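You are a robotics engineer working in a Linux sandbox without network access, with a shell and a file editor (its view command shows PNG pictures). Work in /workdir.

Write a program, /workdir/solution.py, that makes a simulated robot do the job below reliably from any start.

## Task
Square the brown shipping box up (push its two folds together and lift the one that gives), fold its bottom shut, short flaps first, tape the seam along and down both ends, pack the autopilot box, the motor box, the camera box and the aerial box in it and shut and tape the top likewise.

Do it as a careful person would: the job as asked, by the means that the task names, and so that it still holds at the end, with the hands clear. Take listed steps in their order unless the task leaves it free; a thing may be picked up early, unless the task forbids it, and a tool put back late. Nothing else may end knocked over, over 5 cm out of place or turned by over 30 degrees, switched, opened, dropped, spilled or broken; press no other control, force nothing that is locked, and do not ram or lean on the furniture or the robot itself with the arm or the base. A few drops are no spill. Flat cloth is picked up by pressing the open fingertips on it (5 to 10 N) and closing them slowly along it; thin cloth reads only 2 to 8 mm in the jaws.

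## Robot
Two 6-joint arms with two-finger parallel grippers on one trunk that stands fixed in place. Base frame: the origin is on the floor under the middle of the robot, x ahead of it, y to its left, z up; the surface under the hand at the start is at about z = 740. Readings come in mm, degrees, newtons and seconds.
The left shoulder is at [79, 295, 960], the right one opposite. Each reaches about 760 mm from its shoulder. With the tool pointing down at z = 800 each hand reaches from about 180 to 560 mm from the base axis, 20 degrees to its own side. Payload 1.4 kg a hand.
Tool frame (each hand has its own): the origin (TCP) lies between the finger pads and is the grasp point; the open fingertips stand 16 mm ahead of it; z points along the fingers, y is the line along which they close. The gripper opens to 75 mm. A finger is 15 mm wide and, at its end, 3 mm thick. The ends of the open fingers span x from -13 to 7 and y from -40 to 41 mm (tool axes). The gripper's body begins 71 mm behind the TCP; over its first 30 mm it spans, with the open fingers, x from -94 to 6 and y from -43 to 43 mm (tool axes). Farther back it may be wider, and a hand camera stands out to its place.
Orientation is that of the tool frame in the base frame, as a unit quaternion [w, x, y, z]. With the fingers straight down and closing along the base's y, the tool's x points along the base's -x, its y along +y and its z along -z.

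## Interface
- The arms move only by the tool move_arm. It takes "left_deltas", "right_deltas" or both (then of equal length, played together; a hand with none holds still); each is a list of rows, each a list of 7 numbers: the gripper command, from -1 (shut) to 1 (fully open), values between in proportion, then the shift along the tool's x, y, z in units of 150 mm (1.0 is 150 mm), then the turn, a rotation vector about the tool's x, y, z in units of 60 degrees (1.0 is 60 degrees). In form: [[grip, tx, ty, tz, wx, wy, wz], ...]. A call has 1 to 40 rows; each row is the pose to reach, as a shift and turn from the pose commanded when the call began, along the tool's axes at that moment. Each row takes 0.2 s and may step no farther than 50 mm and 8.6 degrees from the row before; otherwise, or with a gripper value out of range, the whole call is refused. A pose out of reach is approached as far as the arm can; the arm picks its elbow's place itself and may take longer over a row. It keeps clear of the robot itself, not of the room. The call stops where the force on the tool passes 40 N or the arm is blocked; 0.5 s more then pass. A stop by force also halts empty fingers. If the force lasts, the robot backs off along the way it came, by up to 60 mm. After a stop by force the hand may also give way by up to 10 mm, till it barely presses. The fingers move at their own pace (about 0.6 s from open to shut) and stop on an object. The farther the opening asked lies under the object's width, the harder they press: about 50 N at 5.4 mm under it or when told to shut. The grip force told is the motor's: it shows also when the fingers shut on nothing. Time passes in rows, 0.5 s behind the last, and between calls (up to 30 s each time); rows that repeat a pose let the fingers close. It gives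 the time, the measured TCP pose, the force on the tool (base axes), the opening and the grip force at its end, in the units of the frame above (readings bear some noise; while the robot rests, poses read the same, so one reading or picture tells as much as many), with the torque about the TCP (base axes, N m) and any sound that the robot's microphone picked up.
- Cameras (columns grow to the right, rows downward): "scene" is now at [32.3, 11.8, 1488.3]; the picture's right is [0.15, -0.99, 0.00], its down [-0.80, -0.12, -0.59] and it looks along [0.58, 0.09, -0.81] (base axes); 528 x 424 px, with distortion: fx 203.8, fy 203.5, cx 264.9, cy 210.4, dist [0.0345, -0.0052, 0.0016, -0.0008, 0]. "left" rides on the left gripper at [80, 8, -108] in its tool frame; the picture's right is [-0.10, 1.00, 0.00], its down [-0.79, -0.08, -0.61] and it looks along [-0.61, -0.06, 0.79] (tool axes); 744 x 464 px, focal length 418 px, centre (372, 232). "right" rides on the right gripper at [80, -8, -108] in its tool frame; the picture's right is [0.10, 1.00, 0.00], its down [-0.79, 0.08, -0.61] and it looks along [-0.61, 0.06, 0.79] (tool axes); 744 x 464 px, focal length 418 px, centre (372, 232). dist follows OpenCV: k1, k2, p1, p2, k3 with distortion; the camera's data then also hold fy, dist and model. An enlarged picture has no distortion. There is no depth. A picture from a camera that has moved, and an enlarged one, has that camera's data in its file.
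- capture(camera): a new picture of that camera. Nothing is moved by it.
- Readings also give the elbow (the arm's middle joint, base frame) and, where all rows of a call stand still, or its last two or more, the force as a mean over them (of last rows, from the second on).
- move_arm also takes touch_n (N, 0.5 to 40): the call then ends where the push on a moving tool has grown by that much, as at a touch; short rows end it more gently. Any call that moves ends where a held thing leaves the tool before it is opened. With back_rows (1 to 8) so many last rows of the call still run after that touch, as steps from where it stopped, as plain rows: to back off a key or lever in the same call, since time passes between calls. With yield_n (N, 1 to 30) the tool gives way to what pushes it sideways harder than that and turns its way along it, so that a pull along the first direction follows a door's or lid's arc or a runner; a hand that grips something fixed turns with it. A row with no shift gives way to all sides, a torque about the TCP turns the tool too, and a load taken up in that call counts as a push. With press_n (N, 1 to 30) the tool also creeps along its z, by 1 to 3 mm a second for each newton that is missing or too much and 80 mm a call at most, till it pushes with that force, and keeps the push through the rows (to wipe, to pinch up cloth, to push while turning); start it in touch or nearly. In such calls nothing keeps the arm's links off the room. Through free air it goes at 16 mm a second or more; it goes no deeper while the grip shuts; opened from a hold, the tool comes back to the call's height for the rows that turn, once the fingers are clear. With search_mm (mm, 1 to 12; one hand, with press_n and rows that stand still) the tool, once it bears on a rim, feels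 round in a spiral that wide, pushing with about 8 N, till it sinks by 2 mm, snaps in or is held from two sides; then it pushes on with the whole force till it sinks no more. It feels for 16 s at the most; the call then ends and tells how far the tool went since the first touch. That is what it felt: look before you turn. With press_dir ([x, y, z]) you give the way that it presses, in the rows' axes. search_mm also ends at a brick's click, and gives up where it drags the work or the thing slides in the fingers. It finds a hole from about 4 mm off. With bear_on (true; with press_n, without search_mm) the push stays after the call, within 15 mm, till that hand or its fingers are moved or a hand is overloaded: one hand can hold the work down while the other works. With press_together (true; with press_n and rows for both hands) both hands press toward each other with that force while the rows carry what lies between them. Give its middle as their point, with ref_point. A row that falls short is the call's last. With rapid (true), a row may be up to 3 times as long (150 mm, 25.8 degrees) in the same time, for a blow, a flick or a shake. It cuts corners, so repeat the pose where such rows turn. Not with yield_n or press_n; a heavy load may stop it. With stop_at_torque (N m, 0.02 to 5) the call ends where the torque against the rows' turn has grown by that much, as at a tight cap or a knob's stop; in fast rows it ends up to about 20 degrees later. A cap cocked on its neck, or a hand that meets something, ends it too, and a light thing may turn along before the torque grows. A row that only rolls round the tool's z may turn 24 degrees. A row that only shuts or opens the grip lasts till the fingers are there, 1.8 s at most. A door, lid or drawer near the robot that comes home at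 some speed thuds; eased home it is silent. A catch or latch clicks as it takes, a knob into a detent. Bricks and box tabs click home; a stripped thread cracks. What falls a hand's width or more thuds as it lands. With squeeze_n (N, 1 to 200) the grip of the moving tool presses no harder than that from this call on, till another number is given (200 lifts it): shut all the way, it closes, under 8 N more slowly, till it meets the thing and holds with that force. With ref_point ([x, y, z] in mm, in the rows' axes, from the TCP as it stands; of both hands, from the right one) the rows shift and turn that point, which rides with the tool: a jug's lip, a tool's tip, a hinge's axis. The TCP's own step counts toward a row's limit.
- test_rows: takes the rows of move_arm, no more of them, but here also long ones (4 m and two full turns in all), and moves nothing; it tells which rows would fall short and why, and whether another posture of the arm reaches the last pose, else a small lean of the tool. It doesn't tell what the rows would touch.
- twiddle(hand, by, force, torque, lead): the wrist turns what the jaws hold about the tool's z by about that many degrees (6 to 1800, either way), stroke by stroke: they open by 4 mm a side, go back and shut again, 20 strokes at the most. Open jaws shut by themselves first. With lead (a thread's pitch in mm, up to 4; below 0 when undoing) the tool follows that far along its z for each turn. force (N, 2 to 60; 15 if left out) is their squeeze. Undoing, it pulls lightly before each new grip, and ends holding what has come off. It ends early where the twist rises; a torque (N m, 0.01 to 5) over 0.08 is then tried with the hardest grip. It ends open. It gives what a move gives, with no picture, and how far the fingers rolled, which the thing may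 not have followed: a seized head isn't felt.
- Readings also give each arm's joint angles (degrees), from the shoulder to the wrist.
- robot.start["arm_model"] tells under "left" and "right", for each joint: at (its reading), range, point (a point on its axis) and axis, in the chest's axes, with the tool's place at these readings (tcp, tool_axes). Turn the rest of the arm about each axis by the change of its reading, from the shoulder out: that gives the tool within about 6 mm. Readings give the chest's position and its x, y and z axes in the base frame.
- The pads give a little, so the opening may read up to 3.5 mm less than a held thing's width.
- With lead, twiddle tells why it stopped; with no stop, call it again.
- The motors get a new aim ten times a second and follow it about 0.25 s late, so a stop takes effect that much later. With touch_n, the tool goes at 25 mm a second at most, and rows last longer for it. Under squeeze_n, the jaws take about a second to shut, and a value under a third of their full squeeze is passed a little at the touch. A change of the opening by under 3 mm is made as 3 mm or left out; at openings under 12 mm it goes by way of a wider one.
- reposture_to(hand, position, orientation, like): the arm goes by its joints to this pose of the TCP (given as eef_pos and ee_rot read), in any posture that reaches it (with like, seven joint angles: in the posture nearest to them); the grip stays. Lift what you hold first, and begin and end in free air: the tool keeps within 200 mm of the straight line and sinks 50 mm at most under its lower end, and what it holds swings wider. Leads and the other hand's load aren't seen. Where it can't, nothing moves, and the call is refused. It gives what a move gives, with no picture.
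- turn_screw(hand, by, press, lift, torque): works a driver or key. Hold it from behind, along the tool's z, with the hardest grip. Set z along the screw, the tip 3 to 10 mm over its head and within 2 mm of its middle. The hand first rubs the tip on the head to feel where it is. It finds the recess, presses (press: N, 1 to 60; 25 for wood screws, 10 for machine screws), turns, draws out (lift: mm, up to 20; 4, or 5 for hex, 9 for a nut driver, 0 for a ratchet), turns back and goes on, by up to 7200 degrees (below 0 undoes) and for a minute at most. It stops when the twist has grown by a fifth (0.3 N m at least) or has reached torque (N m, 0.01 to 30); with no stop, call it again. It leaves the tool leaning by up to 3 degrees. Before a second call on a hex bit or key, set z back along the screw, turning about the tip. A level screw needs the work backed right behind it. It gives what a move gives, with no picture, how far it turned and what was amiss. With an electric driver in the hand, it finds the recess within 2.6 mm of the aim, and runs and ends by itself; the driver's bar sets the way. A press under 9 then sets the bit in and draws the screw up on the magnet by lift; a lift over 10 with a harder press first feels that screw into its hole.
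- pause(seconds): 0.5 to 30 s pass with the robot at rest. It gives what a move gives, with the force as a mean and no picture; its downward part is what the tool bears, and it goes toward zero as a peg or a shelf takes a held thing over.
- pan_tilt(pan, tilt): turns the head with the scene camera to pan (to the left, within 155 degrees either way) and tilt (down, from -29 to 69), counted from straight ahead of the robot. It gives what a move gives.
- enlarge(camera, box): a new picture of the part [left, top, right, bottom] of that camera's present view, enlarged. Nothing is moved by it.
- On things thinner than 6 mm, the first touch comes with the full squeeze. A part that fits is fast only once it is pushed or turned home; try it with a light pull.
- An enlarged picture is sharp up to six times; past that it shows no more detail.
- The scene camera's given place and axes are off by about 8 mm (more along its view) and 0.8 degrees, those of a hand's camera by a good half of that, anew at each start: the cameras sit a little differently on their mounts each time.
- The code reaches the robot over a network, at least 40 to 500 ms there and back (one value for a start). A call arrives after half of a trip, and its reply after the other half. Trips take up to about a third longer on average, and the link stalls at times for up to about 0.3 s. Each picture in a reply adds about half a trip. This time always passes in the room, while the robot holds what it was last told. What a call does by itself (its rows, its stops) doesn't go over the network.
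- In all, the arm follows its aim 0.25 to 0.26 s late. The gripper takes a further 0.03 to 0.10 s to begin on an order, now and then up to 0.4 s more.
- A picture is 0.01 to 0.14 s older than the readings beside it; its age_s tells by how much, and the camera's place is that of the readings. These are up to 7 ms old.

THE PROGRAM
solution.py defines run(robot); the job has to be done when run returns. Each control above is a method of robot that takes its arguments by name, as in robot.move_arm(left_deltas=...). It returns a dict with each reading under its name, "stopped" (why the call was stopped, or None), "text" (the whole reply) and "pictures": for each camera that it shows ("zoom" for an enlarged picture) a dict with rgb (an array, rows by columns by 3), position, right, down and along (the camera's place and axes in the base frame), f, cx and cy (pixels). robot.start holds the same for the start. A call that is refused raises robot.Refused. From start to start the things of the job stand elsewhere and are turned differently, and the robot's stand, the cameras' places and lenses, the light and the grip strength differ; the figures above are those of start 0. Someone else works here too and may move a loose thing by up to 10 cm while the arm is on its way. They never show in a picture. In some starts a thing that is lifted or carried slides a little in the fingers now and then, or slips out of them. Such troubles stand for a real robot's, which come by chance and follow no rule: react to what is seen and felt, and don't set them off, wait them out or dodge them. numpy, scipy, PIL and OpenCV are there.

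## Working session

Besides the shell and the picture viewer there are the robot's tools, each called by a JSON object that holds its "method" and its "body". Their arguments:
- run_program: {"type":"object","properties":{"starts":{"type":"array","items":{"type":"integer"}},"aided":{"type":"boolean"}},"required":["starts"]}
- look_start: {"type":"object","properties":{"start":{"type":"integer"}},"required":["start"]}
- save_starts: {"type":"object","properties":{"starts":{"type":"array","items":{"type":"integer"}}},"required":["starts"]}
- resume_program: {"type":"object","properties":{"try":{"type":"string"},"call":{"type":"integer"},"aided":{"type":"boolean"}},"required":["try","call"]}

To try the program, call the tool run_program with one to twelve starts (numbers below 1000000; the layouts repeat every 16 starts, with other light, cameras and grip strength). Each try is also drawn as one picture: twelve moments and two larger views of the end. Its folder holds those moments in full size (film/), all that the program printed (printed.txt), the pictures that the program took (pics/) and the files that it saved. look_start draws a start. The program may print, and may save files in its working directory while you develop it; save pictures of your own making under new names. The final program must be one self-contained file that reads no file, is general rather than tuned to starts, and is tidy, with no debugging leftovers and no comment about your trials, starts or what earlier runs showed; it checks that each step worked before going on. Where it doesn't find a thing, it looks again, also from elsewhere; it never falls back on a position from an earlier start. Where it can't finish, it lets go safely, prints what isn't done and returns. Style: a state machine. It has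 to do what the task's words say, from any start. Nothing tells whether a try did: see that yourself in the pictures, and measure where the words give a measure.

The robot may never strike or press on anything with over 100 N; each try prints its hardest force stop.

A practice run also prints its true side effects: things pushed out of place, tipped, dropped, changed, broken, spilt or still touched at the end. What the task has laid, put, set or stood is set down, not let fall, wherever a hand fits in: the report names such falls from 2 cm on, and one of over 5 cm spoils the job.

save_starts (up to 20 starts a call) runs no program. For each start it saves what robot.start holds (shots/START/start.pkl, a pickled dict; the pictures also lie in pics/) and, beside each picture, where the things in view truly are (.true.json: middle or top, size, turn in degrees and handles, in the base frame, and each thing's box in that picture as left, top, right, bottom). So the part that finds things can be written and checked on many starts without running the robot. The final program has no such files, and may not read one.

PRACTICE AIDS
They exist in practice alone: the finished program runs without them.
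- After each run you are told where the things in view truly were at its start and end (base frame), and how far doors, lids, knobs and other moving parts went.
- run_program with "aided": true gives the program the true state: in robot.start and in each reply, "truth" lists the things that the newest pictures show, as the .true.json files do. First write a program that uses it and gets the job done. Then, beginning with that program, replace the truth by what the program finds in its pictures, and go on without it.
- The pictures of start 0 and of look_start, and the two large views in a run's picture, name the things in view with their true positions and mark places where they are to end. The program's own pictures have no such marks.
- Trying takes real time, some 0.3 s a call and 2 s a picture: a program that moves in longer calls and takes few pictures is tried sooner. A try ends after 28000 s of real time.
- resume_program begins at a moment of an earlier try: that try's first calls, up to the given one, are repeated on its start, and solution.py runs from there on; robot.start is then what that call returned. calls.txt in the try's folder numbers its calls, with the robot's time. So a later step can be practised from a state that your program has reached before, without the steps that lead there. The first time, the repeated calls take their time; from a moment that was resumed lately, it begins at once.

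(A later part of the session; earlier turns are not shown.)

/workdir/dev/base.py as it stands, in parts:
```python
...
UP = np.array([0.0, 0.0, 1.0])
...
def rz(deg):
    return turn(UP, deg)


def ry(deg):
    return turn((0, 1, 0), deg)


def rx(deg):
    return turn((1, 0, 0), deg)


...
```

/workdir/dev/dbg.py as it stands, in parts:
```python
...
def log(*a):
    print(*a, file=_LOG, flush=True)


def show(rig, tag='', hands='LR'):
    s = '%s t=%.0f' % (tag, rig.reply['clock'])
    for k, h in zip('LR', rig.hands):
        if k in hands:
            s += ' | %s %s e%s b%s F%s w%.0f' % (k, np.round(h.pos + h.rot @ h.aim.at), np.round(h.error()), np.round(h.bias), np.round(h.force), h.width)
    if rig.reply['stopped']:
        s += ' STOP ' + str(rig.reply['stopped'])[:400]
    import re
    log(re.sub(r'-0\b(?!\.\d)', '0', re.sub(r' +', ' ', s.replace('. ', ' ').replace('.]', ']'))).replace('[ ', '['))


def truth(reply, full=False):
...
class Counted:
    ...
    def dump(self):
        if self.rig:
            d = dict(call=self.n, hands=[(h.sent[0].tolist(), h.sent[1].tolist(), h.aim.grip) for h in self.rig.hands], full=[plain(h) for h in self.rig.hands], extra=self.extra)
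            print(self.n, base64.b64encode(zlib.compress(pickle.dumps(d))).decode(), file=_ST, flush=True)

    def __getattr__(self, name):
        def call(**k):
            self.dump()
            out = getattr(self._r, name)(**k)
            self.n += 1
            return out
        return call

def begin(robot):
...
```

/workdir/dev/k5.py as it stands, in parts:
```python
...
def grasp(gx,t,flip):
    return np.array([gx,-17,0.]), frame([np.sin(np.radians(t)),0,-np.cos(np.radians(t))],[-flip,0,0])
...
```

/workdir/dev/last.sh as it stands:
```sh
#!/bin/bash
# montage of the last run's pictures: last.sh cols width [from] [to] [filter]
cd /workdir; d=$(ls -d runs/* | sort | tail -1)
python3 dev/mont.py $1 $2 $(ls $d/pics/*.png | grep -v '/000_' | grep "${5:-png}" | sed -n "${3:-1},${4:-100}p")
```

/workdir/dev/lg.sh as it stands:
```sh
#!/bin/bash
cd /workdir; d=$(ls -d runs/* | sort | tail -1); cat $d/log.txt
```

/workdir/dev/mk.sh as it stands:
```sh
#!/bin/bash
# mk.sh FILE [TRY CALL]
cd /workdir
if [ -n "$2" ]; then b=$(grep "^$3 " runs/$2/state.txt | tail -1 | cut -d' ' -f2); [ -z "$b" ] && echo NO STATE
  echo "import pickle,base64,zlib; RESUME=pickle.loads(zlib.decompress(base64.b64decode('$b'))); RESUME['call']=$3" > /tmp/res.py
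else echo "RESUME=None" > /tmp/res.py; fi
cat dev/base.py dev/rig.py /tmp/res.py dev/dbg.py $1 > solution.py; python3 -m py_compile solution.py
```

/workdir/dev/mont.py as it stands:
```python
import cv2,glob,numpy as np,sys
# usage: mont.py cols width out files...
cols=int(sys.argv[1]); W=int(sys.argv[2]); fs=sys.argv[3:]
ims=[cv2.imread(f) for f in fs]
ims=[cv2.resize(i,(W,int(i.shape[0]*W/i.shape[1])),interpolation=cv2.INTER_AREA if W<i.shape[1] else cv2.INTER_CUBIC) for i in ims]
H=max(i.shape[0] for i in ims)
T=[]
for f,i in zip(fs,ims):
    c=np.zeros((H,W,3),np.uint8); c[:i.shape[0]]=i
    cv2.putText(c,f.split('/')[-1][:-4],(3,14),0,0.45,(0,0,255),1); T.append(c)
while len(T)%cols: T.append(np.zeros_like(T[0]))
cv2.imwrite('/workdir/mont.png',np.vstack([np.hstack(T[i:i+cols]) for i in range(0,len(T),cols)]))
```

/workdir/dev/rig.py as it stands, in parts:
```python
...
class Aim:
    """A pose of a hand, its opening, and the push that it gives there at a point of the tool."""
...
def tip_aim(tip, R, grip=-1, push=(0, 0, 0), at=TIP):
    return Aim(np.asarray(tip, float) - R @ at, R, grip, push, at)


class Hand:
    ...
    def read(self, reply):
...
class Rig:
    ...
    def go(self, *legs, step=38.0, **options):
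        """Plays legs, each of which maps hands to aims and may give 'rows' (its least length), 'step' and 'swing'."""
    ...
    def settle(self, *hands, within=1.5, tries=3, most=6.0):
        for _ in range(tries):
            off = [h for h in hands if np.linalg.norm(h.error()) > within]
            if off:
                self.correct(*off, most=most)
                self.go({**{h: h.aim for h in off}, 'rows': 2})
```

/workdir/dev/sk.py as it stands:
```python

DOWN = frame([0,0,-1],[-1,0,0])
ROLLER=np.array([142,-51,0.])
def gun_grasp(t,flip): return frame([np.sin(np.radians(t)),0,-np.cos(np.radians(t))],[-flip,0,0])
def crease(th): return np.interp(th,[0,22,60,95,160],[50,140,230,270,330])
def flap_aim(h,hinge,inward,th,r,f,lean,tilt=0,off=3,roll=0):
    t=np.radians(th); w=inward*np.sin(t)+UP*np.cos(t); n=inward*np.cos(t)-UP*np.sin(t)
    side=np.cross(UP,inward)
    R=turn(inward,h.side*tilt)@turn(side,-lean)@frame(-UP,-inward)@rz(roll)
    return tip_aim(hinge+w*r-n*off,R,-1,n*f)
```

View /workdir/mont.png

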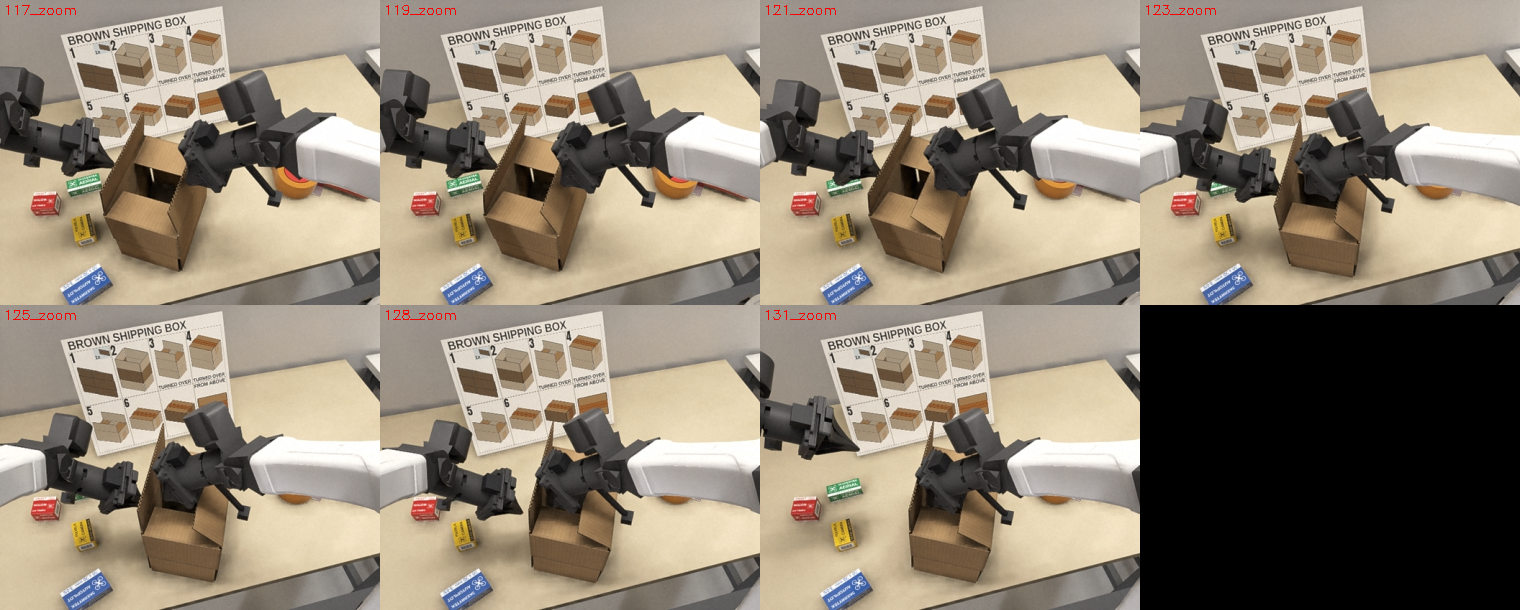

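```bash
cd /workdir
cat > dev/e14.py <<'E'
def run(robot):
    robot, rig = begin(robot); L, R = rig.hands
    def pic(tag):
        show(rig,tag,'L'); T=truth(robot.enlarge(camera='scene', box=[150, 90, 370, 266])); return T
    c=np.array([456,-49,916.5]); B=rz(-31)
    def pinch(s,ph,g,back=0,f=0,r=55):
        F=B@rx(s*ph); Rr=F@ry(-65)@DOWN
        return {L:Aim(c+B@[0,s*75,0]+F@[-90,0,r]-Rr[:,2]*back,Rr,g,push=-UP*f)}
    for s in (-1,1):
        rig.go({**pinch(s,0,.2,60),'swing':1},pinch(s,0,.2)); rig.settle(L); pic('in')
        rig.go({**pinch(s,0,-1),'rows':4},{**pinch(s,0,-1,f=4),'rows':2},*[pinch(s,ph,-1,f=4) for ph in (25,50)]); pic('50')
        rig.go(pinch(s,75,-1,f=4),{L:pinch(s,75,-1,f=4)[L],'rows':8}); pic('75')
        rig.go(pinch(s,45,-1),{**pinch(s,45,-.5),'rows':3},pinch(s,45,-.5,60)); T=pic('off')
        if not hasattr(robot._r,'put'):
            B=rz(T['B']['yaw']); c=np.array(T['B']['centre'][:2]+[916.5])+B@[0,77,0]
    def hold(z,g,f,u=-60):
        return {L:tip_aim(c+B@[u,0,z],B@ry(-40)@DOWN,g,-UP*f)}
    rig.go(hold(90,1,0),hold(50,1,0)); rig.settle(L); pic('over')
    rig.go({**hold(25,1,12),'step':10}); pic('half')
    rig.go({**hold(3,.5,22),'step':10},{**hold(3,.5,22),'rows':5}); pic('down')
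    rig.go({**hold(3,.2,22),'rows':10}); pic('down')
    robot.extra=(c.tolist(),B.tolist()); robot.dump()
E
dev/mk.sh "dev/sk.py dev/e14.py" 041_start3 82; python3 dev/fake.py
```

```text
dry ok
```

{"method": "resume_program", "body": {"try": "041_start3", "call": 82, "aided": true}}

```text
start 3: the program ran to its end; ended at 225 s after 32 calls; force stops 0; side effects: spares carton back is still touched; spares carton left bottom is still touched; spares carton back bottom is still touched; picture: runs/043_start3/film.png
truly, at the start (base frame, mm): brown shipping box middle [433.0, -64.0, 742.0], turned -90.0 degrees; autopilot box middle [334.0, 151.0, 755.0], turned 113.0 degrees; brown shipping box inside top [389.0, -64.0, 818.0], turned -90.0 degrees; motor box middle [576.0, 230.0, 760.0], turned 79.0 degrees; camera box middle [478.0, 144.0, 757.0], turned 5.0 degrees; aerial box middle [615.0, 132.0, 755.0], turned -86.0 degrees; brown shipping box front bottom flap middle [344.0, -64.0, 742.0], turned to 0.0 degrees (shut 90.0, open 0.0); brown shipping box left bottom flap middle [348.0, -29.0, 748.0], turned to 0.0 degrees (shut 90.0, open 0.0); brown shipping box back bottom flap middle [344.0, -214.0, 751.0], turned to 0.0 degrees (shut 90.0, open 0.0); brown shipping box left wall middle [433.0, -29.0, 748.0], turned to 2.0 degrees (shut 90.0, open 0.0); brown shipping box back wall middle [433.0, -214.0, 751.0], turned to 178.0 degrees (shut 90.0, open 0.0); brown shipping box left top flap middle [518.0, -29.0, 748.0], turned to 0.0 degrees (shut 90.0, open 0.0); brown shipping box front top flap middle [522.0, -64.0, 742.0], turned to 0.0 degrees (shut 90.0, open 0.0); brown shipping box back top flap middle [522.0, -214.0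, 751.0], turned to 0.0 degrees (shut 90.0, open 0.0)
truly, at the end (base frame, mm): brown shipping box middle [380.0, -142.0, 869.0], turned -31.0 degrees; autopilot box middle [334.0, 151.0, 755.0], turned 113.0 degrees; brown shipping box inside top [418.0, -76.0, 914.0], turned -31.0 degrees; camera box middle [478.0, 144.0, 757.0], turned 5.0 degrees; brown shipping box left bottom flap middle [342.0, -31.0, 880.0], turned to 149.8 degrees (shut 90.0, open 0.0); brown shipping box left wall middle [326.0, -21.0, 866.0], turned to 87.4 degrees (shut 90.0, open 0.0); brown shipping box back wall middle [464.0, -14.0, 869.0], turned to 92.6 degrees (shut 90.0, open 0.0); brown shipping box back bottom flap middle [449.0, -35.0, 947.0], turned to 44.5 degrees (shut 90.0, open 0.0); brown shipping box left top flap middle [328.0, -22.0, 781.0], turned to -0.0 degrees (shut 90.0, open 0.0); brown shipping box front bottom flap middle [391.0, -120.0, 949.0], turned to 39.3 degrees (shut 90.0, open 0.0); brown shipping box back top flap middle [466.0, -15.0, 780.0], turned to 0.5 degrees (shut 90.0, open 0.0); brown shipping box right bottom flap middle [486.0, -114.0, 913.0], turned to 97.3 degrees (shut 90.0, open 0.0); brown shipping box front top flap middle [382.0, -143.0, 781.0], turned to 1.2 degrees (shut 90.0, open 0.0); brown shipping box right wall middle [518.0, -135.0, 872.0], turned to 87.4 degrees (shut 90.0, open 0.0); brown shipping box right top flap middle [520.0, -137.0, 787.0], turned to 0.0 degrees (shut 90.0, open 0.0); red tape gun middle [475.0, -445.0, 769.0], turned 51.0 degrees
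truly, parts that move: brown shipping box front bottom flap turns from 90 (shut) to 0 (open) degrees: 0 at the start, -0.2 to 74.8 on the way, 39.3 at the end; brown shipping box left bottom flap turns from 90 (shut) to 0 (open) degrees: 0 at the start, 0 to 150.6 on the way, 149.8 at the end; brown shipping box back bottom flap turns from 90 (shut) to 0 (open) degrees: 0 at the start, -1 to 50.3 on the way, 44.5 at the end; brown shipping box left wall turns from 90 (shut) to 0 (open) degrees: 2 at the start, 2 to 91.5 on the way, 87.4 at the end; brown shipping box back wall turns from 90 (shut) to 0 (open) degrees: 178 at the start, 88.5 to 178 on the way, 92.6 at the end; brown shipping box left top flap turns from 90 (shut) to 0 (open) degrees: 0 at the start, 0 to 0 on the way, -0 at the end; brown shipping box front top flap turns from 90 (shut) to 0 (open) degrees: 0 at the start, 0 to 1.6 on the way, 1.2 at the end; brown shipping box back top flap turns from 90 (shut) to 0 (open) degrees: 0 at the start, 0 to 1.3 on the way, 0.5 at the end
```

```bash
cd /workdir; dev/lg.sh; dev/last.sh 6 260 2 14
```

```text
in t=183 | L [354 -75 964] e[1 0 -1] b[1 0 1 0 1 0] F[1 -2 0] w44
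   B[416.0, -115.0, 866.0] y-31.0 t90; back wall=92.6 back_b=-0.8 back_t=0.6 front_t=0.6 left wall=87.4 left_b=101.4 right wall=87.4 right_b=98.1 
50 t=187 | L [368 -44 945] e[-4 -1 -2] b[1 0 1 0 1 0] F[-2 -1 4] w3
   B[415.0, -111.0, 866.0] y-31.0 t90; back wall=92.5 back_b=-0.8 back_t=1.3 front_b=49.3 front_t=0.6 left wall=87.5 left_b=101.4 right wall=87.5 right_b=98.1 
75 t=190 | L [372 -36 927] e[-5 -1 -2] b[1 0 1 0 1 0] F[0 -4 4] w3
   B[415.0, -110.0, 866.0] y-31.0 t90; back wall=92.6 back_b=-1.0 back_t=1.2 front_b=74.8 front_t=0.6 left wall=87.4 left_b=101.3 right wall=87.4 right_b=98.1 
off t=194 | L [331 -2 968] e[-2 0 -1] b[1 0 1 0 1 0] F[1 -2 -1] w19
   B[416.0, -110.0, 866.0] y-31.0 t90; back wall=92.6 back_b=-1.0 back_t=1.2 front_b=39.9 left wall=87.4 left_b=101.3 right wall=87.4 right_b=98.1 
in t=199 | L [431 54 964] e[1 0 -1] b[0 0 0 0 0 0] F[2 0 -1] w45
   B[416.0, -110.0, 866.0] y-31.0 t90; back wall=92.6 back_b=-1.0 back_t=1.2 front_b=39.9 left wall=87.4 left_b=101.3 right wall=87.4 right_b=98.1 
50 t=204 | L [409 22 949] e[-2 0 2] b[0 0 0 0 0 0] F[-2 0 7] w3
   B[413.0, -116.0, 868.0] y-30.0 t90; back wall=92.1 back_b=48.5 back_t=0.7 front_b=39.8 front_t=0.7 left wall=87.9 left_b=101.3 right wall=87.9 right_b=98.1 
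75 t=207 | L [403 -10 967] e[-3 -24 38] b[0 0 0 0 0 0] F[-4 0 13] w3
   B[429.0, -143.0, 884.0] y-32.0 t78; back wall=92.1 back_b=50.3 back_t=0.8 front_b=40.0 front_t=0.8 left wall=87.9 left_b=101.3 right wall=87.9 right_b=98.1 
off t=211 | L [356 37 972] e[0 -1 3] b[0 0 0 0 0 0] F[1 -2 -1] w19
   B[432.0, -132.0, 866.0] y-25.0 t90; back wall=88.5 back_b=27.0 back_t=0.8 front_b=39.7 front_t=1.6 left wall=91.5 left_b=101.2 right wall=91.5 right_b=97.7 
over t=217 | L [405 -17 964] e[1 1 -2] b[0 0 0 1 0 0] F[0 0 1] w75
   B[431.0, -134.0, 866.0] y-24.0 t90; back wall=89.5 back_b=28.9 back_t=0.7 front_b=39.7 front_t=1.5 left wall=90.5 left_b=101.2 right wall=90.5 right_b=97.7 
half t=219 | L [381 3 906] e[-23 21 -35] b[0 0 0 1 0 0] F[1 -2 9] w75
   B[397.0, -135.0, 879.0] y-25.0 t90; back wall=92.4 back_b=30.7 front_b=39.6 front_t=1.4 left wall=87.6 left_b=119.4 right wall=87.6 right_b=97.4 
down t=222 | L [375 12 879] e[-30 30 -40] b[0 0 0 1 0 0] F[1 0 19] w58
   B[380.0, -140.0, 872.0] y-31.0 t90; back wall=92.6 back_b=45.0 back_t=1.1 front_b=39.4 front_t=0.8 left wall=87.4 left_b=150.6 right wall=87.4 right_b=97.3 
down t=225 | L [376 13 879] e[-29 31 -40] b[0 0 0 1 0 0] F[1 -1 21] w48
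   B[380.0, -142.0, 869.0] y-31.0 t90; back wall=92.6 back_b=44.5 front_b=39.3 front_t=1.2 left wall=87.4 left_b=149.8 right wall=87.4 right_b=97.3 
```

View /workdir/mont.png

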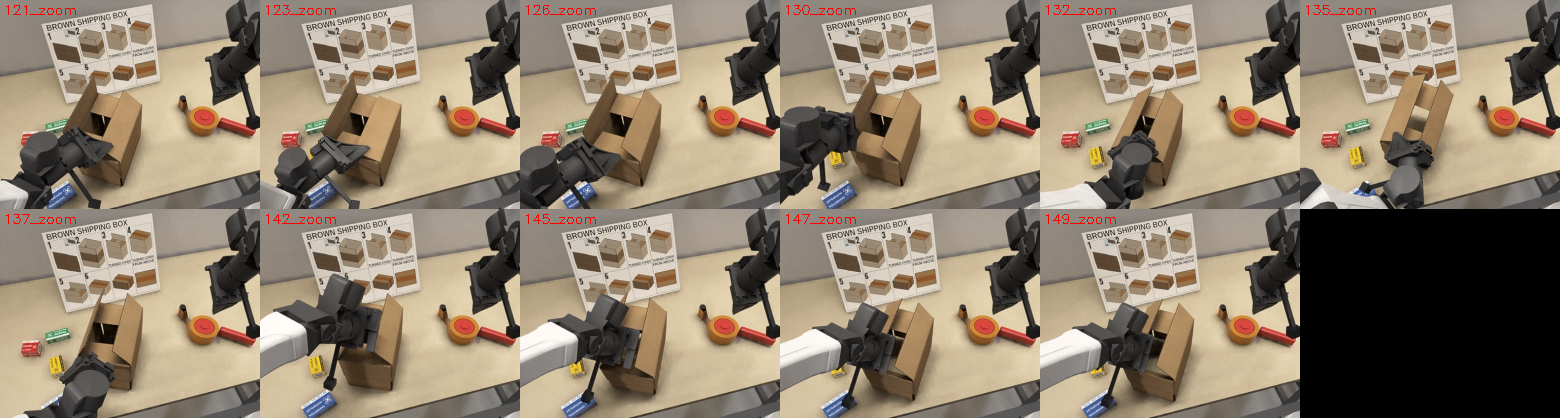

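```bash
cd /workdir; sed -i 's/Rr=F@ry(-65)@DOWN/Rr=F@ry(-85)@DOWN/; s/F@\[-90,0,r\]/F@[-97,0,r]/; s/f=0,r=55):/f=0,r=54):/; s/pinch(s,75,-1,f=4)/pinch(s,80,-1,f=4)/g; s/'"'rows':8"'/'"'rows':20"'/' dev/e14.py; dev/mk.sh "dev/sk.py dev/e14.py" 041_start3 82; python3 dev/fake.py
```

```text
[(406, "rig.go(pinch(s,80,-1,f=4),{L:pinch(s,80,-1,f=4)[L],'rows':20"), (380, 'out = go(*a, **k)')] the left hand cannot reach [360. -20. 931.] [ 45.  27. 154. -90.  99.  74.]
```

```bash
cd /workdir; sed -i 's/Rr=F@ry(-85)@DOWN/Rr=F@ry(-80 if s>0 else -65)@DOWN/; s/F@\[-97,0,r\]/F@[-97 if s>0 else -92,0,r]/' dev/e14.py; dev/mk.sh "dev/sk.py dev/e14.py" 041_start3 82; python3 dev/fake.py
```

```text
dry ok
```

{"method": "resume_program", "body": {"try": "041_start3", "call": 82, "aided": true}}

```text
start 3: the program ran to its end; ended at 232 s after 33 calls; force stops 0; side effects: spares carton back bottom is still touched; spares carton front bottom is still touched; picture: runs/044_start3/film.png
truly, at the start (base frame, mm): brown shipping box middle [433.0, -64.0, 742.0], turned -90.0 degrees; autopilot box middle [334.0, 151.0, 755.0], turned 113.0 degrees; brown shipping box inside top [389.0, -64.0, 818.0], turned -90.0 degrees; motor box middle [576.0, 230.0, 760.0], turned 79.0 degrees; camera box middle [478.0, 144.0, 757.0], turned 5.0 degrees; aerial box middle [615.0, 132.0, 755.0], turned -86.0 degrees; brown shipping box front bottom flap middle [344.0, -64.0, 742.0], turned to 0.0 degrees (shut 90.0, open 0.0); brown shipping box left bottom flap middle [348.0, -29.0, 748.0], turned to 0.0 degrees (shut 90.0, open 0.0); brown shipping box back bottom flap middle [344.0, -214.0, 751.0], turned to 0.0 degrees (shut 90.0, open 0.0); brown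 shipping box left wall middle [433.0, -29.0, 748.0], turned to 2.0 degrees (shut 90.0, open 0.0); brown shipping box back wall middle [433.0, -214.0, 751.0], turned to 178.0 degrees (shut 90.0, open 0.0); brown shipping box left top flap middle [518.0, -29.0, 748.0], turned to 0.0 degrees (shut 90.0, open 0.0); brown shipping box front top flap middle [522.0, -64.0, 742.0], turned to 0.0 degrees (shut 90.0, open 0.0); brown shipping box back top flap middle [522.0, -214.0, 751.0], turned to 0.0 degrees (shut 90.0, open 0.0)
truly, at the end (base frame, mm): brown shipping box middle [410.0, -116.0, 866.0], turned -30.0 degrees; autopilot box middle [334.0, 151.0, 755.0], turned 113.0 degrees; brown shipping box inside top [449.0, -49.0, 911.0], turned -30.0 degrees; camera box middle [478.0, 144.0, 757.0], turned 5.0 degrees; brown shipping box left bottom flap middle [387.0, -14.0, 906.0], turned to 101.4 degrees (shut 90.0, open 0.0); brown shipping box left wall middle [355.0, 6.0, 866.0], turned to 87.6 degrees (shut 90.0, open 0.0); brown shipping box back bottom flap middle [474.0, -19.0, 917.0], turned to 90.5 degrees (shut 90.0, open 0.0); brown shipping box front bottom flap middle [430.0, -83.0, 917.0], turned to 90.6 degrees (shut 90.0, open 0.0); brown shipping box back wall middle [493.0, 14.0, 866.0], turned to 92.4 degrees (shut 90.0, open 0.0); brown shipping box right bottom flap middle [516.0, -87.0, 908.0], turned to 98.0 degrees (shut 90.0, open 0.0); brown shipping box left top flap middle [355.0, 6.0, 781.0], turned to 0.0 degrees (shut 90.0, open 0.0); brown shipping box back top flap middle [493.0, 13.0, 778.0], turned to 0.5 degrees (shut 90.0, open 0.0); brown shipping box front top flap middle [411.0, -115.0, 778.0], turned to 1.7 degrees (shut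 90.0, open 0.0); brown shipping box right wall middle [548.0, -108.0, 866.0], turned to 87.6 degrees (shut 90.0, open 0.0); brown shipping box right top flap middle [548.0, -108.0, 781.0], turned to 0.0 degrees (shut 90.0, open 0.0); red tape gun middle [475.0, -445.0, 769.0], turned 51.0 degrees
truly, parts that move: brown shipping box front bottom flap turns from 90 (shut) to 0 (open) degrees: 0 at the start, -0.2 to 90.6 on the way, 90.6 at the end; brown shipping box left bottom flap turns from 90 (shut) to 0 (open) degrees: 0 at the start, 0 to 101.4 on the way, 101.4 at the end; brown shipping box back bottom flap turns from 90 (shut) to 0 (open) degrees: 0 at the start, -0.8 to 90.5 on the way, 90.5 at the end; brown shipping box left wall turns from 90 (shut) to 0 (open) degrees: 2 at the start, 2 to 88.5 on the way, 87.6 at the end; brown shipping box back wall turns from 90 (shut) to 0 (open) degrees: 178 at the start, 91.5 to 178 on the way, 92.4 at the end; brown shipping box left top flap turns from 90 (shut) to 0 (open) degrees: 0 at the start, 0 to 0 on the way, 0 at the end; brown shipping box front top flap turns from 90 (shut) to 0 (open) degrees: 0 at the start, 0 to 1.7 on the way, 1.7 at the end; brown shipping box back top flap turns from 90 (shut) to 0 (open) degrees: 0 at the start, 0 to 1.2 on the way, 0.5 at the end
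```

```bash
cd /workdir; dev/lg.sh; dev/last.sh 4 380 7 14
```

```text
in t=183 | L [352 -75 965] e[1 -1 1] b[1 0 0 0 1 0] F[0 0 0] w44
   B[416.0, -115.0, 866.0] y-31.0 t90; back wall=92.6 back_b=-0.8 back_t=0.6 front_t=0.6 left wall=87.4 left_b=101.4 right wall=87.4 right_b=98.1 
50 t=187 | L [368 -44 946] e[-2 -2 -1] b[1 0 0 0 1 0] F[-1 -1 6] w3
   B[416.0, -112.0, 866.0] y-31.0 t90; back wall=92.6 back_b=-0.8 back_t=1.0 front_b=49.6 front_t=0.7 left wall=87.4 left_b=101.3 right wall=87.4 right_b=98.1 
75 t=193 | L [372 -35 923] e[-3 -2 -1] b[1 0 0 0 1 0] F[0 -2 5] w3
   B[416.0, -111.0, 866.0] y-31.0 t90; back wall=92.4 back_b=-0.8 back_t=0.8 front_b=80.3 front_t=0.6 left wall=87.6 left_b=101.3 right wall=87.6 right_b=98.1 
off t=197 | L [330 -2 968] e[-1 -1 1] b[1 0 0 0 1 0] F[2 -3 0] w19
   B[416.0, -111.0, 866.0] y-31.0 t90; back wall=92.6 back_b=-0.8 back_t=0.8 front_b=45.1 front_t=0.6 left wall=87.4 left_b=101.3 right wall=87.4 right_b=98.1 
in t=203 | L [425 57 966] e[1 0 -1] b[0 -1 0 0 0 0] F[0 0 -1] w45
   B[416.0, -111.0, 866.0] y-31.0 t90; back wall=92.6 back_b=-0.8 back_t=0.8 front_b=45.1 front_t=0.6 left wall=87.4 left_b=101.3 right wall=87.4 right_b=98.1 
50 t=207 | L [402 24 951] e[-2 0 2] b[0 -1 0 0 0 0] F[-2 2 6] w3
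   B[413.0, -116.0, 867.0] y-30.0 t90; back wall=92.0 back_b=47.5 back_t=0.7 front_b=45.0 front_t=0.6 left wall=88.0 left_b=101.3 right wall=88.0 right_b=98.1 
75 t=214 | L [397 13 928] e[-2 -1 2] b[0 -1 0 0 0 0] F[-1 2 6] w3
   B[413.0, -117.0, 867.0] y-31.0 t90; back wall=91.5 back_b=79.0 back_t=1.2 front_b=45.0 left wall=88.5 left_b=101.3 right wall=88.5 right_b=98.1 
off t=217 | L [352 50 965] e[0 0 5] b[0 -1 0 0 0 0] F[2 -3 -2] w19
   B[411.0, -115.0, 866.0] y-31.0 t90; back wall=91.7 back_b=44.3 back_t=1.2 front_b=45.0 left wall=88.3 left_b=101.2 right wall=88.3 right_b=98.0 
over t=224 | L [405 -19 967] e[0 -1 1] b[0 0 0 0 0 -1] F[-2 1 0] w75
   B[411.0, -115.0, 866.0] y-31.0 t90; back wall=91.7 back_b=44.3 back_t=1.2 front_b=45.0 left wall=88.3 left_b=101.2 right wall=88.3 right_b=98.0 
half t=226 | L [398 -13 931] e[-7 5 -10] b[0 0 0 0 0 -1] F[-3 2 12] w75
   B[411.0, -115.0, 866.0] y-31.0 t90; back wall=92.3 back_b=75.2 back_t=0.8 front_b=78.3 front_t=0.9 left wall=87.7 left_b=101.2 right wall=87.7 right_b=98.0 
down t=228 | L [394 -10 912] e[-11 8 -7] b[0 0 0 0 0 -1] F[-3 1 27] w56
   B[411.0, -115.0, 866.0] y-31.0 t90; back wall=92.3 back_b=90.5 back_t=0.8 front_b=90.6 front_t=1.2 left wall=87.7 left_b=101.3 right wall=87.7 right_b=98.0 
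down t=232 | L [395 -10 912] e[-10 8 -7] b[0 0 0 0 0 -1] F[-3 2 26] w46
   B[410.0, -116.0, 866.0] y-30.0 t90; back wall=92.4 back_b=90.5 front_b=90.6 front_t=1.7 left wall=87.6 left_b=101.4 right wall=87.6 right_b=98.0 
```

View /workdir/mont.png

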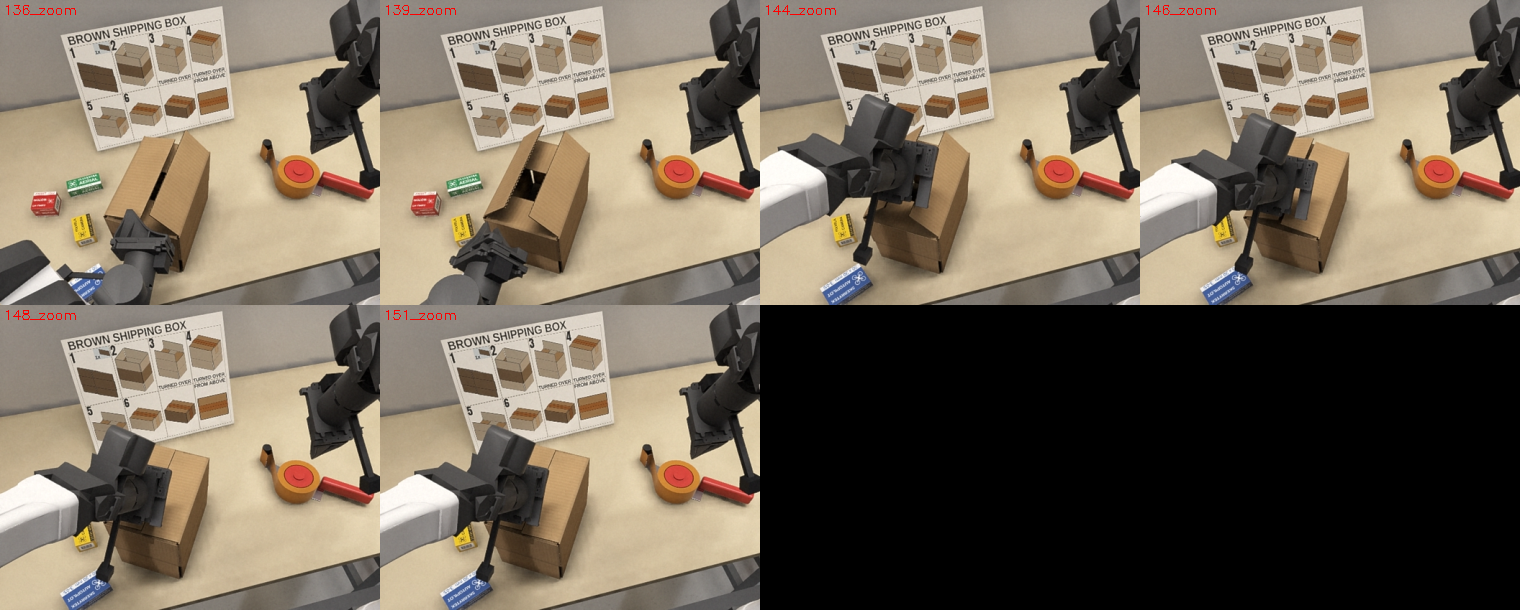

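```bash
cd /workdir
cat > dev/e15.py <<'E'
def run(robot):
    robot, rig = begin(robot); L, R = rig.hands
    def pic(tag):
        show(rig,tag,'R'); T=truth(robot.enlarge(camera='scene', box=[200, 100, 380, 245])); 
        if 'red tape gun' in T: log('    gun',T['red tape gun']['centre'],T['red tape gun']['yaw'],T['red tape gun']['tilt'], 'by hand', R.pos+R.rot@g.T@[45,17,0])
        return T
    c=np.array([451,-50,918.5]); B=rz(-30); u=B[:,0]
    G=rz(51); pt=np.array([-45,-17,0.]); P=np.array([475,-445,769.])+G@pt; g=gun_grasp(12,-1)
    rig.go({R:Aim(P-G@g[:,2]*90,G@g,.6),'swing':1}); rig.settle(R); rig.go({R:Aim(P),'step':20}); rig.settle(R); show(rig,'at gun','R')
    rig.go({R:Aim(grip=-1),'rows':4}); R.weight=5.5; R.weight_at=g.T@[55,17,0]; rol=g.T@(ROLLER-pt)
    def gun(x,z,al,F=(0,0,0)): return {R:tip_aim(c+B@[x,0,z],B@ry(al)@rx(90)@g,-1,B@np.array(F,float),rol)}
    rig.go({R:Aim(R.aim.p+UP*30),'rows':3},{R:Aim(R.aim.p+UP*200)},{**gun(170,60,85),'swing':1}); rig.settle(R); pic('above')
    rig.go(gun(150,-55,85)); rig.settle(R); pic('beside')
    rig.go({**gun(124,-55,85),'step':8},{**gun(124,-55,85,[-5,0,0]),'rows':3}); pic('press'); log(rig.reply['text'][-300:])
    rig.go({**gun(124,-20,85,[-5,0,1]),'step':8}); pic('up')
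    rig.go({**gun(124,0,85,[-5,0,1]),'step':8},gun(120,9,80,[-4,0,-3]),gun(110,12,75,[-2,0,-4]),{**gun(85,12,70,[-1,0,-5]),'step':8}); pic('corner')
    rig.go({**gun(30,12,65,[-1,0,-5]),'step':8}); pic('top')
    robot.dump()
E
dev/mk.sh "dev/sk.py dev/e15.py" 044_start3 115; python3 dev/fake.py
```

```text
dry ok
```

{"method": "resume_program", "body": {"try": "044_start3", "call": 115, "aided": true}}

```text
start 3: the program ran to its end; ended at 275 s after 24 calls; force stops 0; side effects: spares carton back bottom is still touched; spares carton front bottom is still touched; spares gun is still touched; picture: runs/045_start3/film.png
truly, at the start (base frame, mm): brown shipping box middle [433.0, -64.0, 742.0], turned -90.0 degrees; autopilot box middle [334.0, 151.0, 755.0], turned 113.0 degrees; brown shipping box inside top [389.0, -64.0, 818.0], turned -90.0 degrees; motor box middle [576.0, 230.0, 760.0], turned 79.0 degrees; camera box middle [478.0, 144.0, 757.0], turned 5.0 degrees; aerial box middle [615.0, 132.0, 755.0], turned -86.0 degrees; brown shipping box front bottom flap middle [344.0, -64.0, 742.0], turned to 0.0 degrees (shut 90.0, open 0.0); brown shipping box left bottom flap middle [348.0, -29.0, 748.0], turned to 0.0 degrees (shut 90.0, open 0.0); brown shipping box back bottom flap middle [344.0, -214.0, 751.0], turned to 0.0 degrees (shut 90.0, open 0.0); brown shipping box left wall middle [433.0, -29.0, 748.0], turned to 2.0 degrees (shut 90.0, open 0.0); brown shipping box back wall middle [433.0, -214.0, 751.0], turned to 178.0 degrees (shut 90.0, open 0.0); brown shipping box left top flap middle [518.0, -29.0, 748.0], turned to 0.0 degrees (shut 90.0, open 0.0); brown shipping box front top flap middle [522.0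, -64.0, 742.0], turned to 0.0 degrees (shut 90.0, open 0.0); brown shipping box back top flap middle [522.0, -214.0, 751.0], turned to 0.0 degrees (shut 90.0, open 0.0)
truly, at the end (base frame, mm): brown shipping box middle [410.0, -116.0, 866.0], turned -30.0 degrees; autopilot box middle [334.0, 151.0, 755.0], turned 113.0 degrees; brown shipping box inside top [449.0, -50.0, 911.0], turned -30.0 degrees; camera box middle [478.0, 144.0, 757.0], turned 5.0 degrees; brown shipping box left bottom flap middle [387.0, -15.0, 906.0], turned to 101.4 degrees (shut 90.0, open 0.0); brown shipping box left wall middle [356.0, 6.0, 866.0], turned to 87.6 degrees (shut 90.0, open 0.0); red tape gun middle [453.0, -50.0, 1081.0], turned -17.0 degrees; brown shipping box back bottom flap middle [474.0, -19.0, 917.0], turned to 90.5 degrees (shut 90.0, open 0.0); brown shipping box front bottom flap middle [430.0, -83.0, 917.0], turned to 90.6 degrees (shut 90.0, open 0.0); brown shipping box back wall middle [494.0, 14.0, 866.0], turned to 92.4 degrees (shut 90.0, open 0.0); brown shipping box right bottom flap middle [517.0, -87.0, 908.0], turned to 98.0 degrees (shut 90.0, open 0.0); brown shipping box left top flap middle [356.0, 6.0, 781.0], turned to 0.0 degrees (shut 90.0, open 0.0); brown shipping box back top flap middle [493.0, 13.0, 778.0], turned to 0.5 degrees (shut 90.0, open 0.0); brown shipping box front top flap middle [411.0, -115.0, 778.0], turned to 1.6 degrees (shut 90.0, open 0.0); brown shipping box right wall middle [548.0, -108.0, 866.0], turned to 87.6 degrees (shut 90.0, open 0.0); brown shipping box right top flap middle [548.0, -108.0, 781.0], turned to 0.0 degrees (shut 90.0, open 0.0)
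truly, parts that move: brown shipping box front bottom flap turns from 90 (shut) to 0 (open) degrees: 0 at the start, -0.2 to 90.6 on the way, 90.6 at the end; brown shipping box left bottom flap turns from 90 (shut) to 0 (open) degrees: 0 at the start, 0 to 101.4 on the way, 101.4 at the end; brown shipping box back bottom flap turns from 90 (shut) to 0 (open) degrees: 0 at the start, -0.8 to 90.5 on the way, 90.5 at the end; brown shipping box left wall turns from 90 (shut) to 0 (open) degrees: 2 at the start, 2 to 87.6 on the way, 87.6 at the end; brown shipping box back wall turns from 90 (shut) to 0 (open) degrees: 178 at the start, 91.5 to 178 on the way, 92.4 at the end; brown shipping box left top flap turns from 90 (shut) to 0 (open) degrees: 0 at the start, 0 to 0 on the way, 0 at the end; brown shipping box front top flap turns from 90 (shut) to 0 (open) degrees: 0 at the start, 0 to 1.7 on the way, 1.6 at the end; brown shipping box back top flap turns from 90 (shut) to 0 (open) degrees: 0 at the start, 0 to 1.2 on the way, 0.5 at the end
```

```bash
cd /workdir; dev/lg.sh; dev/last.sh 3 500 2 14
```

```text
at gun t=241 | R [463 -487 753] e[1 1 0] b[0 0 0 0 0 0] F[0 0 1] w60
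above t=258 | R [599 -135 983] e[1 0 5] b[0 1 0 2 1 0] F[1 -1 -4] w22
   B[410.0, -116.0, 866.0] y-30.0 t90; back wall=92.4 back_b=90.5 front_b=90.6 front_t=1.7 left wall=87.6 left_b=101.4 right_b=98.0 
    gun [619.0, -149.0, 1132.0] 20.0 95 by hand [ 630.8 -154.  1129.7]
beside t=263 | R [581 -125 863] e[0 0 -1] b[0 0 1 1 0 0] F[0 0 -6] w22
   B[410.0, -116.0, 866.0] y-30.0 t90; back wall=92.4 back_b=90.5 front_b=90.6 front_t=1.7 left wall=87.6 left_b=101.4 right_b=98.0 
    gun [604.0, -140.0, 1012.0] 24.0 95 by hand [ 614.1 -144.1 1008.7]
press t=266 | R [565 -120 866] e[7 -8 3] b[0 0 1 1 0 0] F[8 -4 -4] w22
   B[410.0, -116.0, 866.0] y-30.0 t90; back wall=92.4 back_b=90.5 front_b=90.6 front_t=1.6 left wall=87.6 left_b=101.4 right_b=97.9 
    gun [588.0, -136.0, 1017.0] 10.0 95 by hand [ 595.2 -138.1 1012.7]
 angles: [6.0, 21.1, 0.0, 94.1, -6.7, 39.8, -20.8]
right_elbow: [174.8, -288.1, 1205.9]
right joints allow a turn about the tool's z of: [130.0, -100.0]
chest position: [-0.1, -0.1, 960.0]
chest axes: [[1.0, 0.0, 0.0003], [0.0, 1.0, 0.0], [-0.0003, 0.0, 1.0]]
head pan, tilt: [-15.0, 57.9]
heard: rip
up t=268 | R [565 -119 901] e[7 -7 3] b[0 0 1 1 0 0] F[6 -3 -6] w22
   B[410.0, -116.0, 866.0] y-30.0 t90; back wall=92.4 back_b=90.5 front_b=90.6 front_t=1.6 left wall=87.6 left_b=101.4 right_b=97.9 
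    gun [589.0, -136.0, 1051.0] 10.0 95 by hand [ 595.8 -138.1 1047.9]
corner t=272 | R [510 -87 926] e[-15 6 -5] b[0 0 1 1 0 0] F[3 0 2] w22
   B[410.0, -116.0, 866.0] y-30.0 t90; back wall=92.4 back_b=90.5 front_b=90.6 front_t=1.6 left wall=87.6 left_b=101.4 right_b=98.0 
    gun [507.0, -81.0, 1081.0] -13.0 95 by hand [ 515.9  -87.9 1076.3]
top t=275 | R [470 -64 926] e[-7 1 -5] b[0 0 1 1 0 0] F[4 1 2] w22
   B[410.0, -116.0, 866.0] y-30.0 t90; back wall=92.4 back_b=90.5 front_b=90.6 front_t=1.6 left wall=87.6 left_b=101.4 right_b=98.0 
    gun [453.0, -50.0, 1081.0] -17.0 95 by hand [ 461.1  -57.1 1076.1]
```

View /workdir/mont.png

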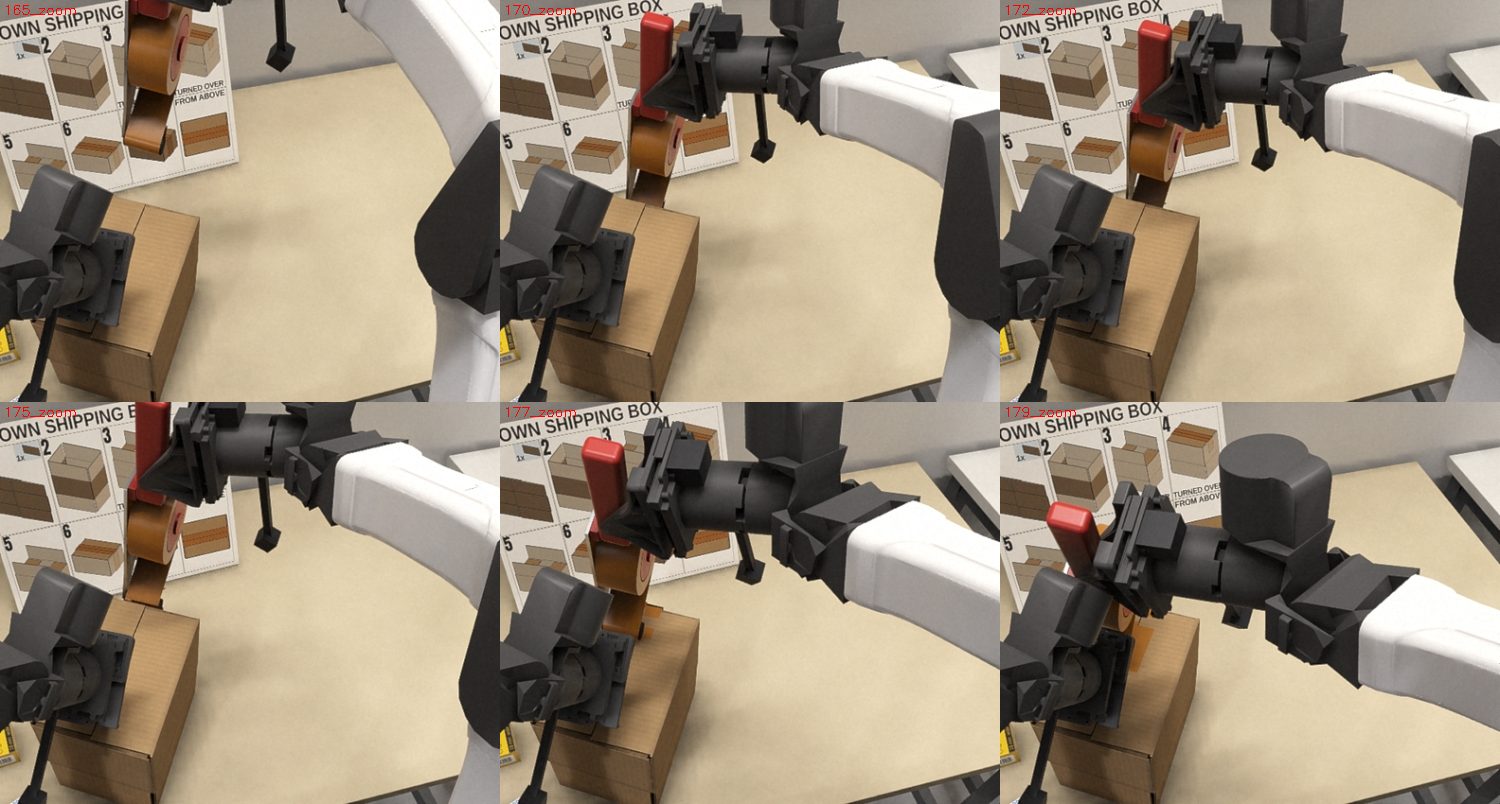

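```bash
cd /workdir
python3 - <<'E'
s=open('/workdir/dev/dbg.py').read()
s=s.replace("    import re\n","    import re\n    if HEARD: s += ' HEARD ' + ';'.join(HEARD); HEARD.clear()\n")
s=s.replace("def show(","HEARD = []\n\n\ndef show(")
s=s.replace("            self.n += 1\n","            self.n += 1\n            HEARD.extend(l[7:] for l in out.get('text', '').splitlines() if l.startswith('heard'))\n")
open('/workdir/dev/dbg.py','w').write(s)
E
cat > dev/e16.py <<'E'
def run(robot):
    robot, rig = begin(robot); L, R = rig.hands
    def pic(tag):
        show(rig,tag,'LR'); T=truth(robot.enlarge(camera='scene', box=[170, 120, 330, 248])); 
        return T
    c=np.array([451,-50,918.5]); B=rz(-30); u=B[:,0]
    pt=np.array([-45,-17,0.]); g=gun_grasp(12,-1); rol=g.T@(ROLLER-pt)
    def gun(x,z,al,F=(0,0,0)): return {R:tip_aim(c+B@[x,0,z],B@ry(al)@rx(90)@g,-1,B@np.array(F,float),rol)}
    def pin(x,v,z,f): return {L:tip_aim(c+B@[x,v,z],B@rx(-35)@ry(-30)@DOWN,-1,-UP*f)}
    rig.go({L:Aim(L.aim.p+B@[-12,0,0]),'rows':4},{L:Aim(L.aim.p+B@[-50,0,15])}); pic('left off'); robot.capture(camera='left')
    rig.go({L:Aim(L.aim.p+B@[-20,90,20],grip=-1)},pin(-20,70,30,0),pin(-10,58,0,0),pin(-10,58,0,10)); pic('pinned'); robot.capture(camera='left')
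    rig.go({**gun(-40,12,50,[-1,0,-5]),'step':10},{**gun(-100,12,38,[0,0,-5]),'step':10}); pic('edge')
    rig.go({**gun(-112,12,35,[1,0,-3]),'step':5},gun(-121,8,33,[3,0,-2]),gun(-124,0,30,[5,0,0]),{**gun(-124,-20,30,[5,0,0]),'step':5}); pic('corner')
    rig.go({**gun(-124,-52,30,[5,0,-1]),'step':6}); pic('down')
    for al in (45,55,65,75):
        rig.go({**gun(-124-max(0,-14*np.cos(np.radians(al))+25*np.sin(np.radians(al))-12),-52,al,[5,0,0]),'rows':4}); pic('al%d'%al)
    rig.go({**gun(-170,-50,75),'step':8}); pic('away')
    robot.dump()
E
dev/mk.sh "dev/sk.py dev/e16.py" 045_start3 139; python3 dev/fake.py
```

```text
dry ok
```

{"method": "resume_program", "body": {"try": "045_start3", "call": 139, "aided": true}}

```text
start 3: the program ran to its end; ended at 303 s after 22 calls; force stops 0; side effects: spares carton back bottom is still touched; spares gun is still touched; picture: runs/046_start3/film.png
truly, at the start (base frame, mm): brown shipping box middle [433.0, -64.0, 742.0], turned -90.0 degrees; autopilot box middle [334.0, 151.0, 755.0], turned 113.0 degrees; brown shipping box inside top [389.0, -64.0, 818.0], turned -90.0 degrees; motor box middle [576.0, 230.0, 760.0], turned 79.0 degrees; camera box middle [478.0, 144.0, 757.0], turned 5.0 degrees; aerial box middle [615.0, 132.0, 755.0], turned -86.0 degrees; brown shipping box front bottom flap middle [344.0, -64.0, 742.0], turned to 0.0 degrees (shut 90.0, open 0.0); brown shipping box left bottom flap middle [348.0, -29.0, 748.0], turned to 0.0 degrees (shut 90.0, open 0.0); brown shipping box back bottom flap middle [344.0, -214.0, 751.0], turned to 0.0 degrees (shut 90.0, open 0.0); brown shipping box left wall middle [433.0, -29.0, 748.0], turned to 2.0 degrees (shut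 90.0, open 0.0); brown shipping box back wall middle [433.0, -214.0, 751.0], turned to 178.0 degrees (shut 90.0, open 0.0); brown shipping box left top flap middle [518.0, -29.0, 748.0], turned to 0.0 degrees (shut 90.0, open 0.0); brown shipping box front top flap middle [522.0, -64.0, 742.0], turned to 0.0 degrees (shut 90.0, open 0.0); brown shipping box back top flap middle [522.0, -214.0, 751.0], turned to 0.0 degrees (shut 90.0, open 0.0)
truly, at the end (base frame, mm): brown shipping box middle [412.0, -119.0, 866.0], turned -30.0 degrees; autopilot box middle [334.0, 151.0, 755.0], turned 113.0 degrees; brown shipping box inside top [450.0, -53.0, 911.0], turned -30.0 degrees; motor box middle [576.0, 230.0, 760.0], turned 79.0 degrees; camera box middle [478.0, 144.0, 757.0], turned 5.0 degrees; aerial box middle [615.0, 132.0, 755.0], turned -86.0 degrees; brown shipping box back bottom flap middle [475.0, -22.0, 917.0], turned to 90.5 degrees (shut 90.0, open 0.0); brown shipping box back wall middle [494.0, 11.0, 866.0], turned to 92.4 degrees (shut 90.0, open 0.0); red tape gun middle [304.0, 42.0, 1022.0], turned -2.0 degrees; brown shipping box front bottom flap middle [431.0, -86.0, 917.0], turned to 90.4 degrees (shut 90.0, open 0.0); brown shipping box right bottom flap middle [518.0, -90.0, 908.0], turned to 98.0 degrees (shut 90.0, open 0.0); brown shipping box back top flap middle [494.0, 11.0, 778.0], turned to -1.2 degrees (shut 90.0, open 0.0); brown shipping box right wall middle [550.0, -110.0, 866.0], turned to 87.6 degrees (shut 90.0, open 0.0); brown shipping box left top flap middle [356.0, 1.0, 781.0], turned to 0.0 degrees (shut 90.0, open 0.0); leaflet middle [846.0, -114.0, 873.0], turned -86.0 degrees
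truly, parts that move: brown shipping box front bottom flap turns from 90 (shut) to 0 (open) degrees: 0 at the start, 0 to 90.6 on the way, 90.4 at the end; brown shipping box left bottom flap turns from 90 (shut) to 0 (open) degrees: 0 at the start, 0 to 101.4 on the way, 101.4 at the end; brown shipping box back bottom flap turns from 90 (shut) to 0 (open) degrees: 0 at the start, 0 to 90.5 on the way, 90.5 at the end; brown shipping box left wall turns from 90 (shut) to 0 (open) degrees: 2 at the start, 2 to 87.6 on the way, 87.6 at the end; brown shipping box back wall turns from 90 (shut) to 0 (open) degrees: 178 at the start, 92.4 to 178 on the way, 92.4 at the end; brown shipping box left top flap turns from 90 (shut) to 0 (open) degrees: 0 at the start, 0 to 0 on the way, 0 at the end; brown shipping box front top flap turns from 90 (shut) to 0 (open) degrees: 0 at the start, 0 to 2.6 on the way, 2.6 at the end; brown shipping box back top flap turns from 90 (shut) to 0 (open) degrees: 0 at the start, -1.2 to 0 on the way, -1.2 at the end
```

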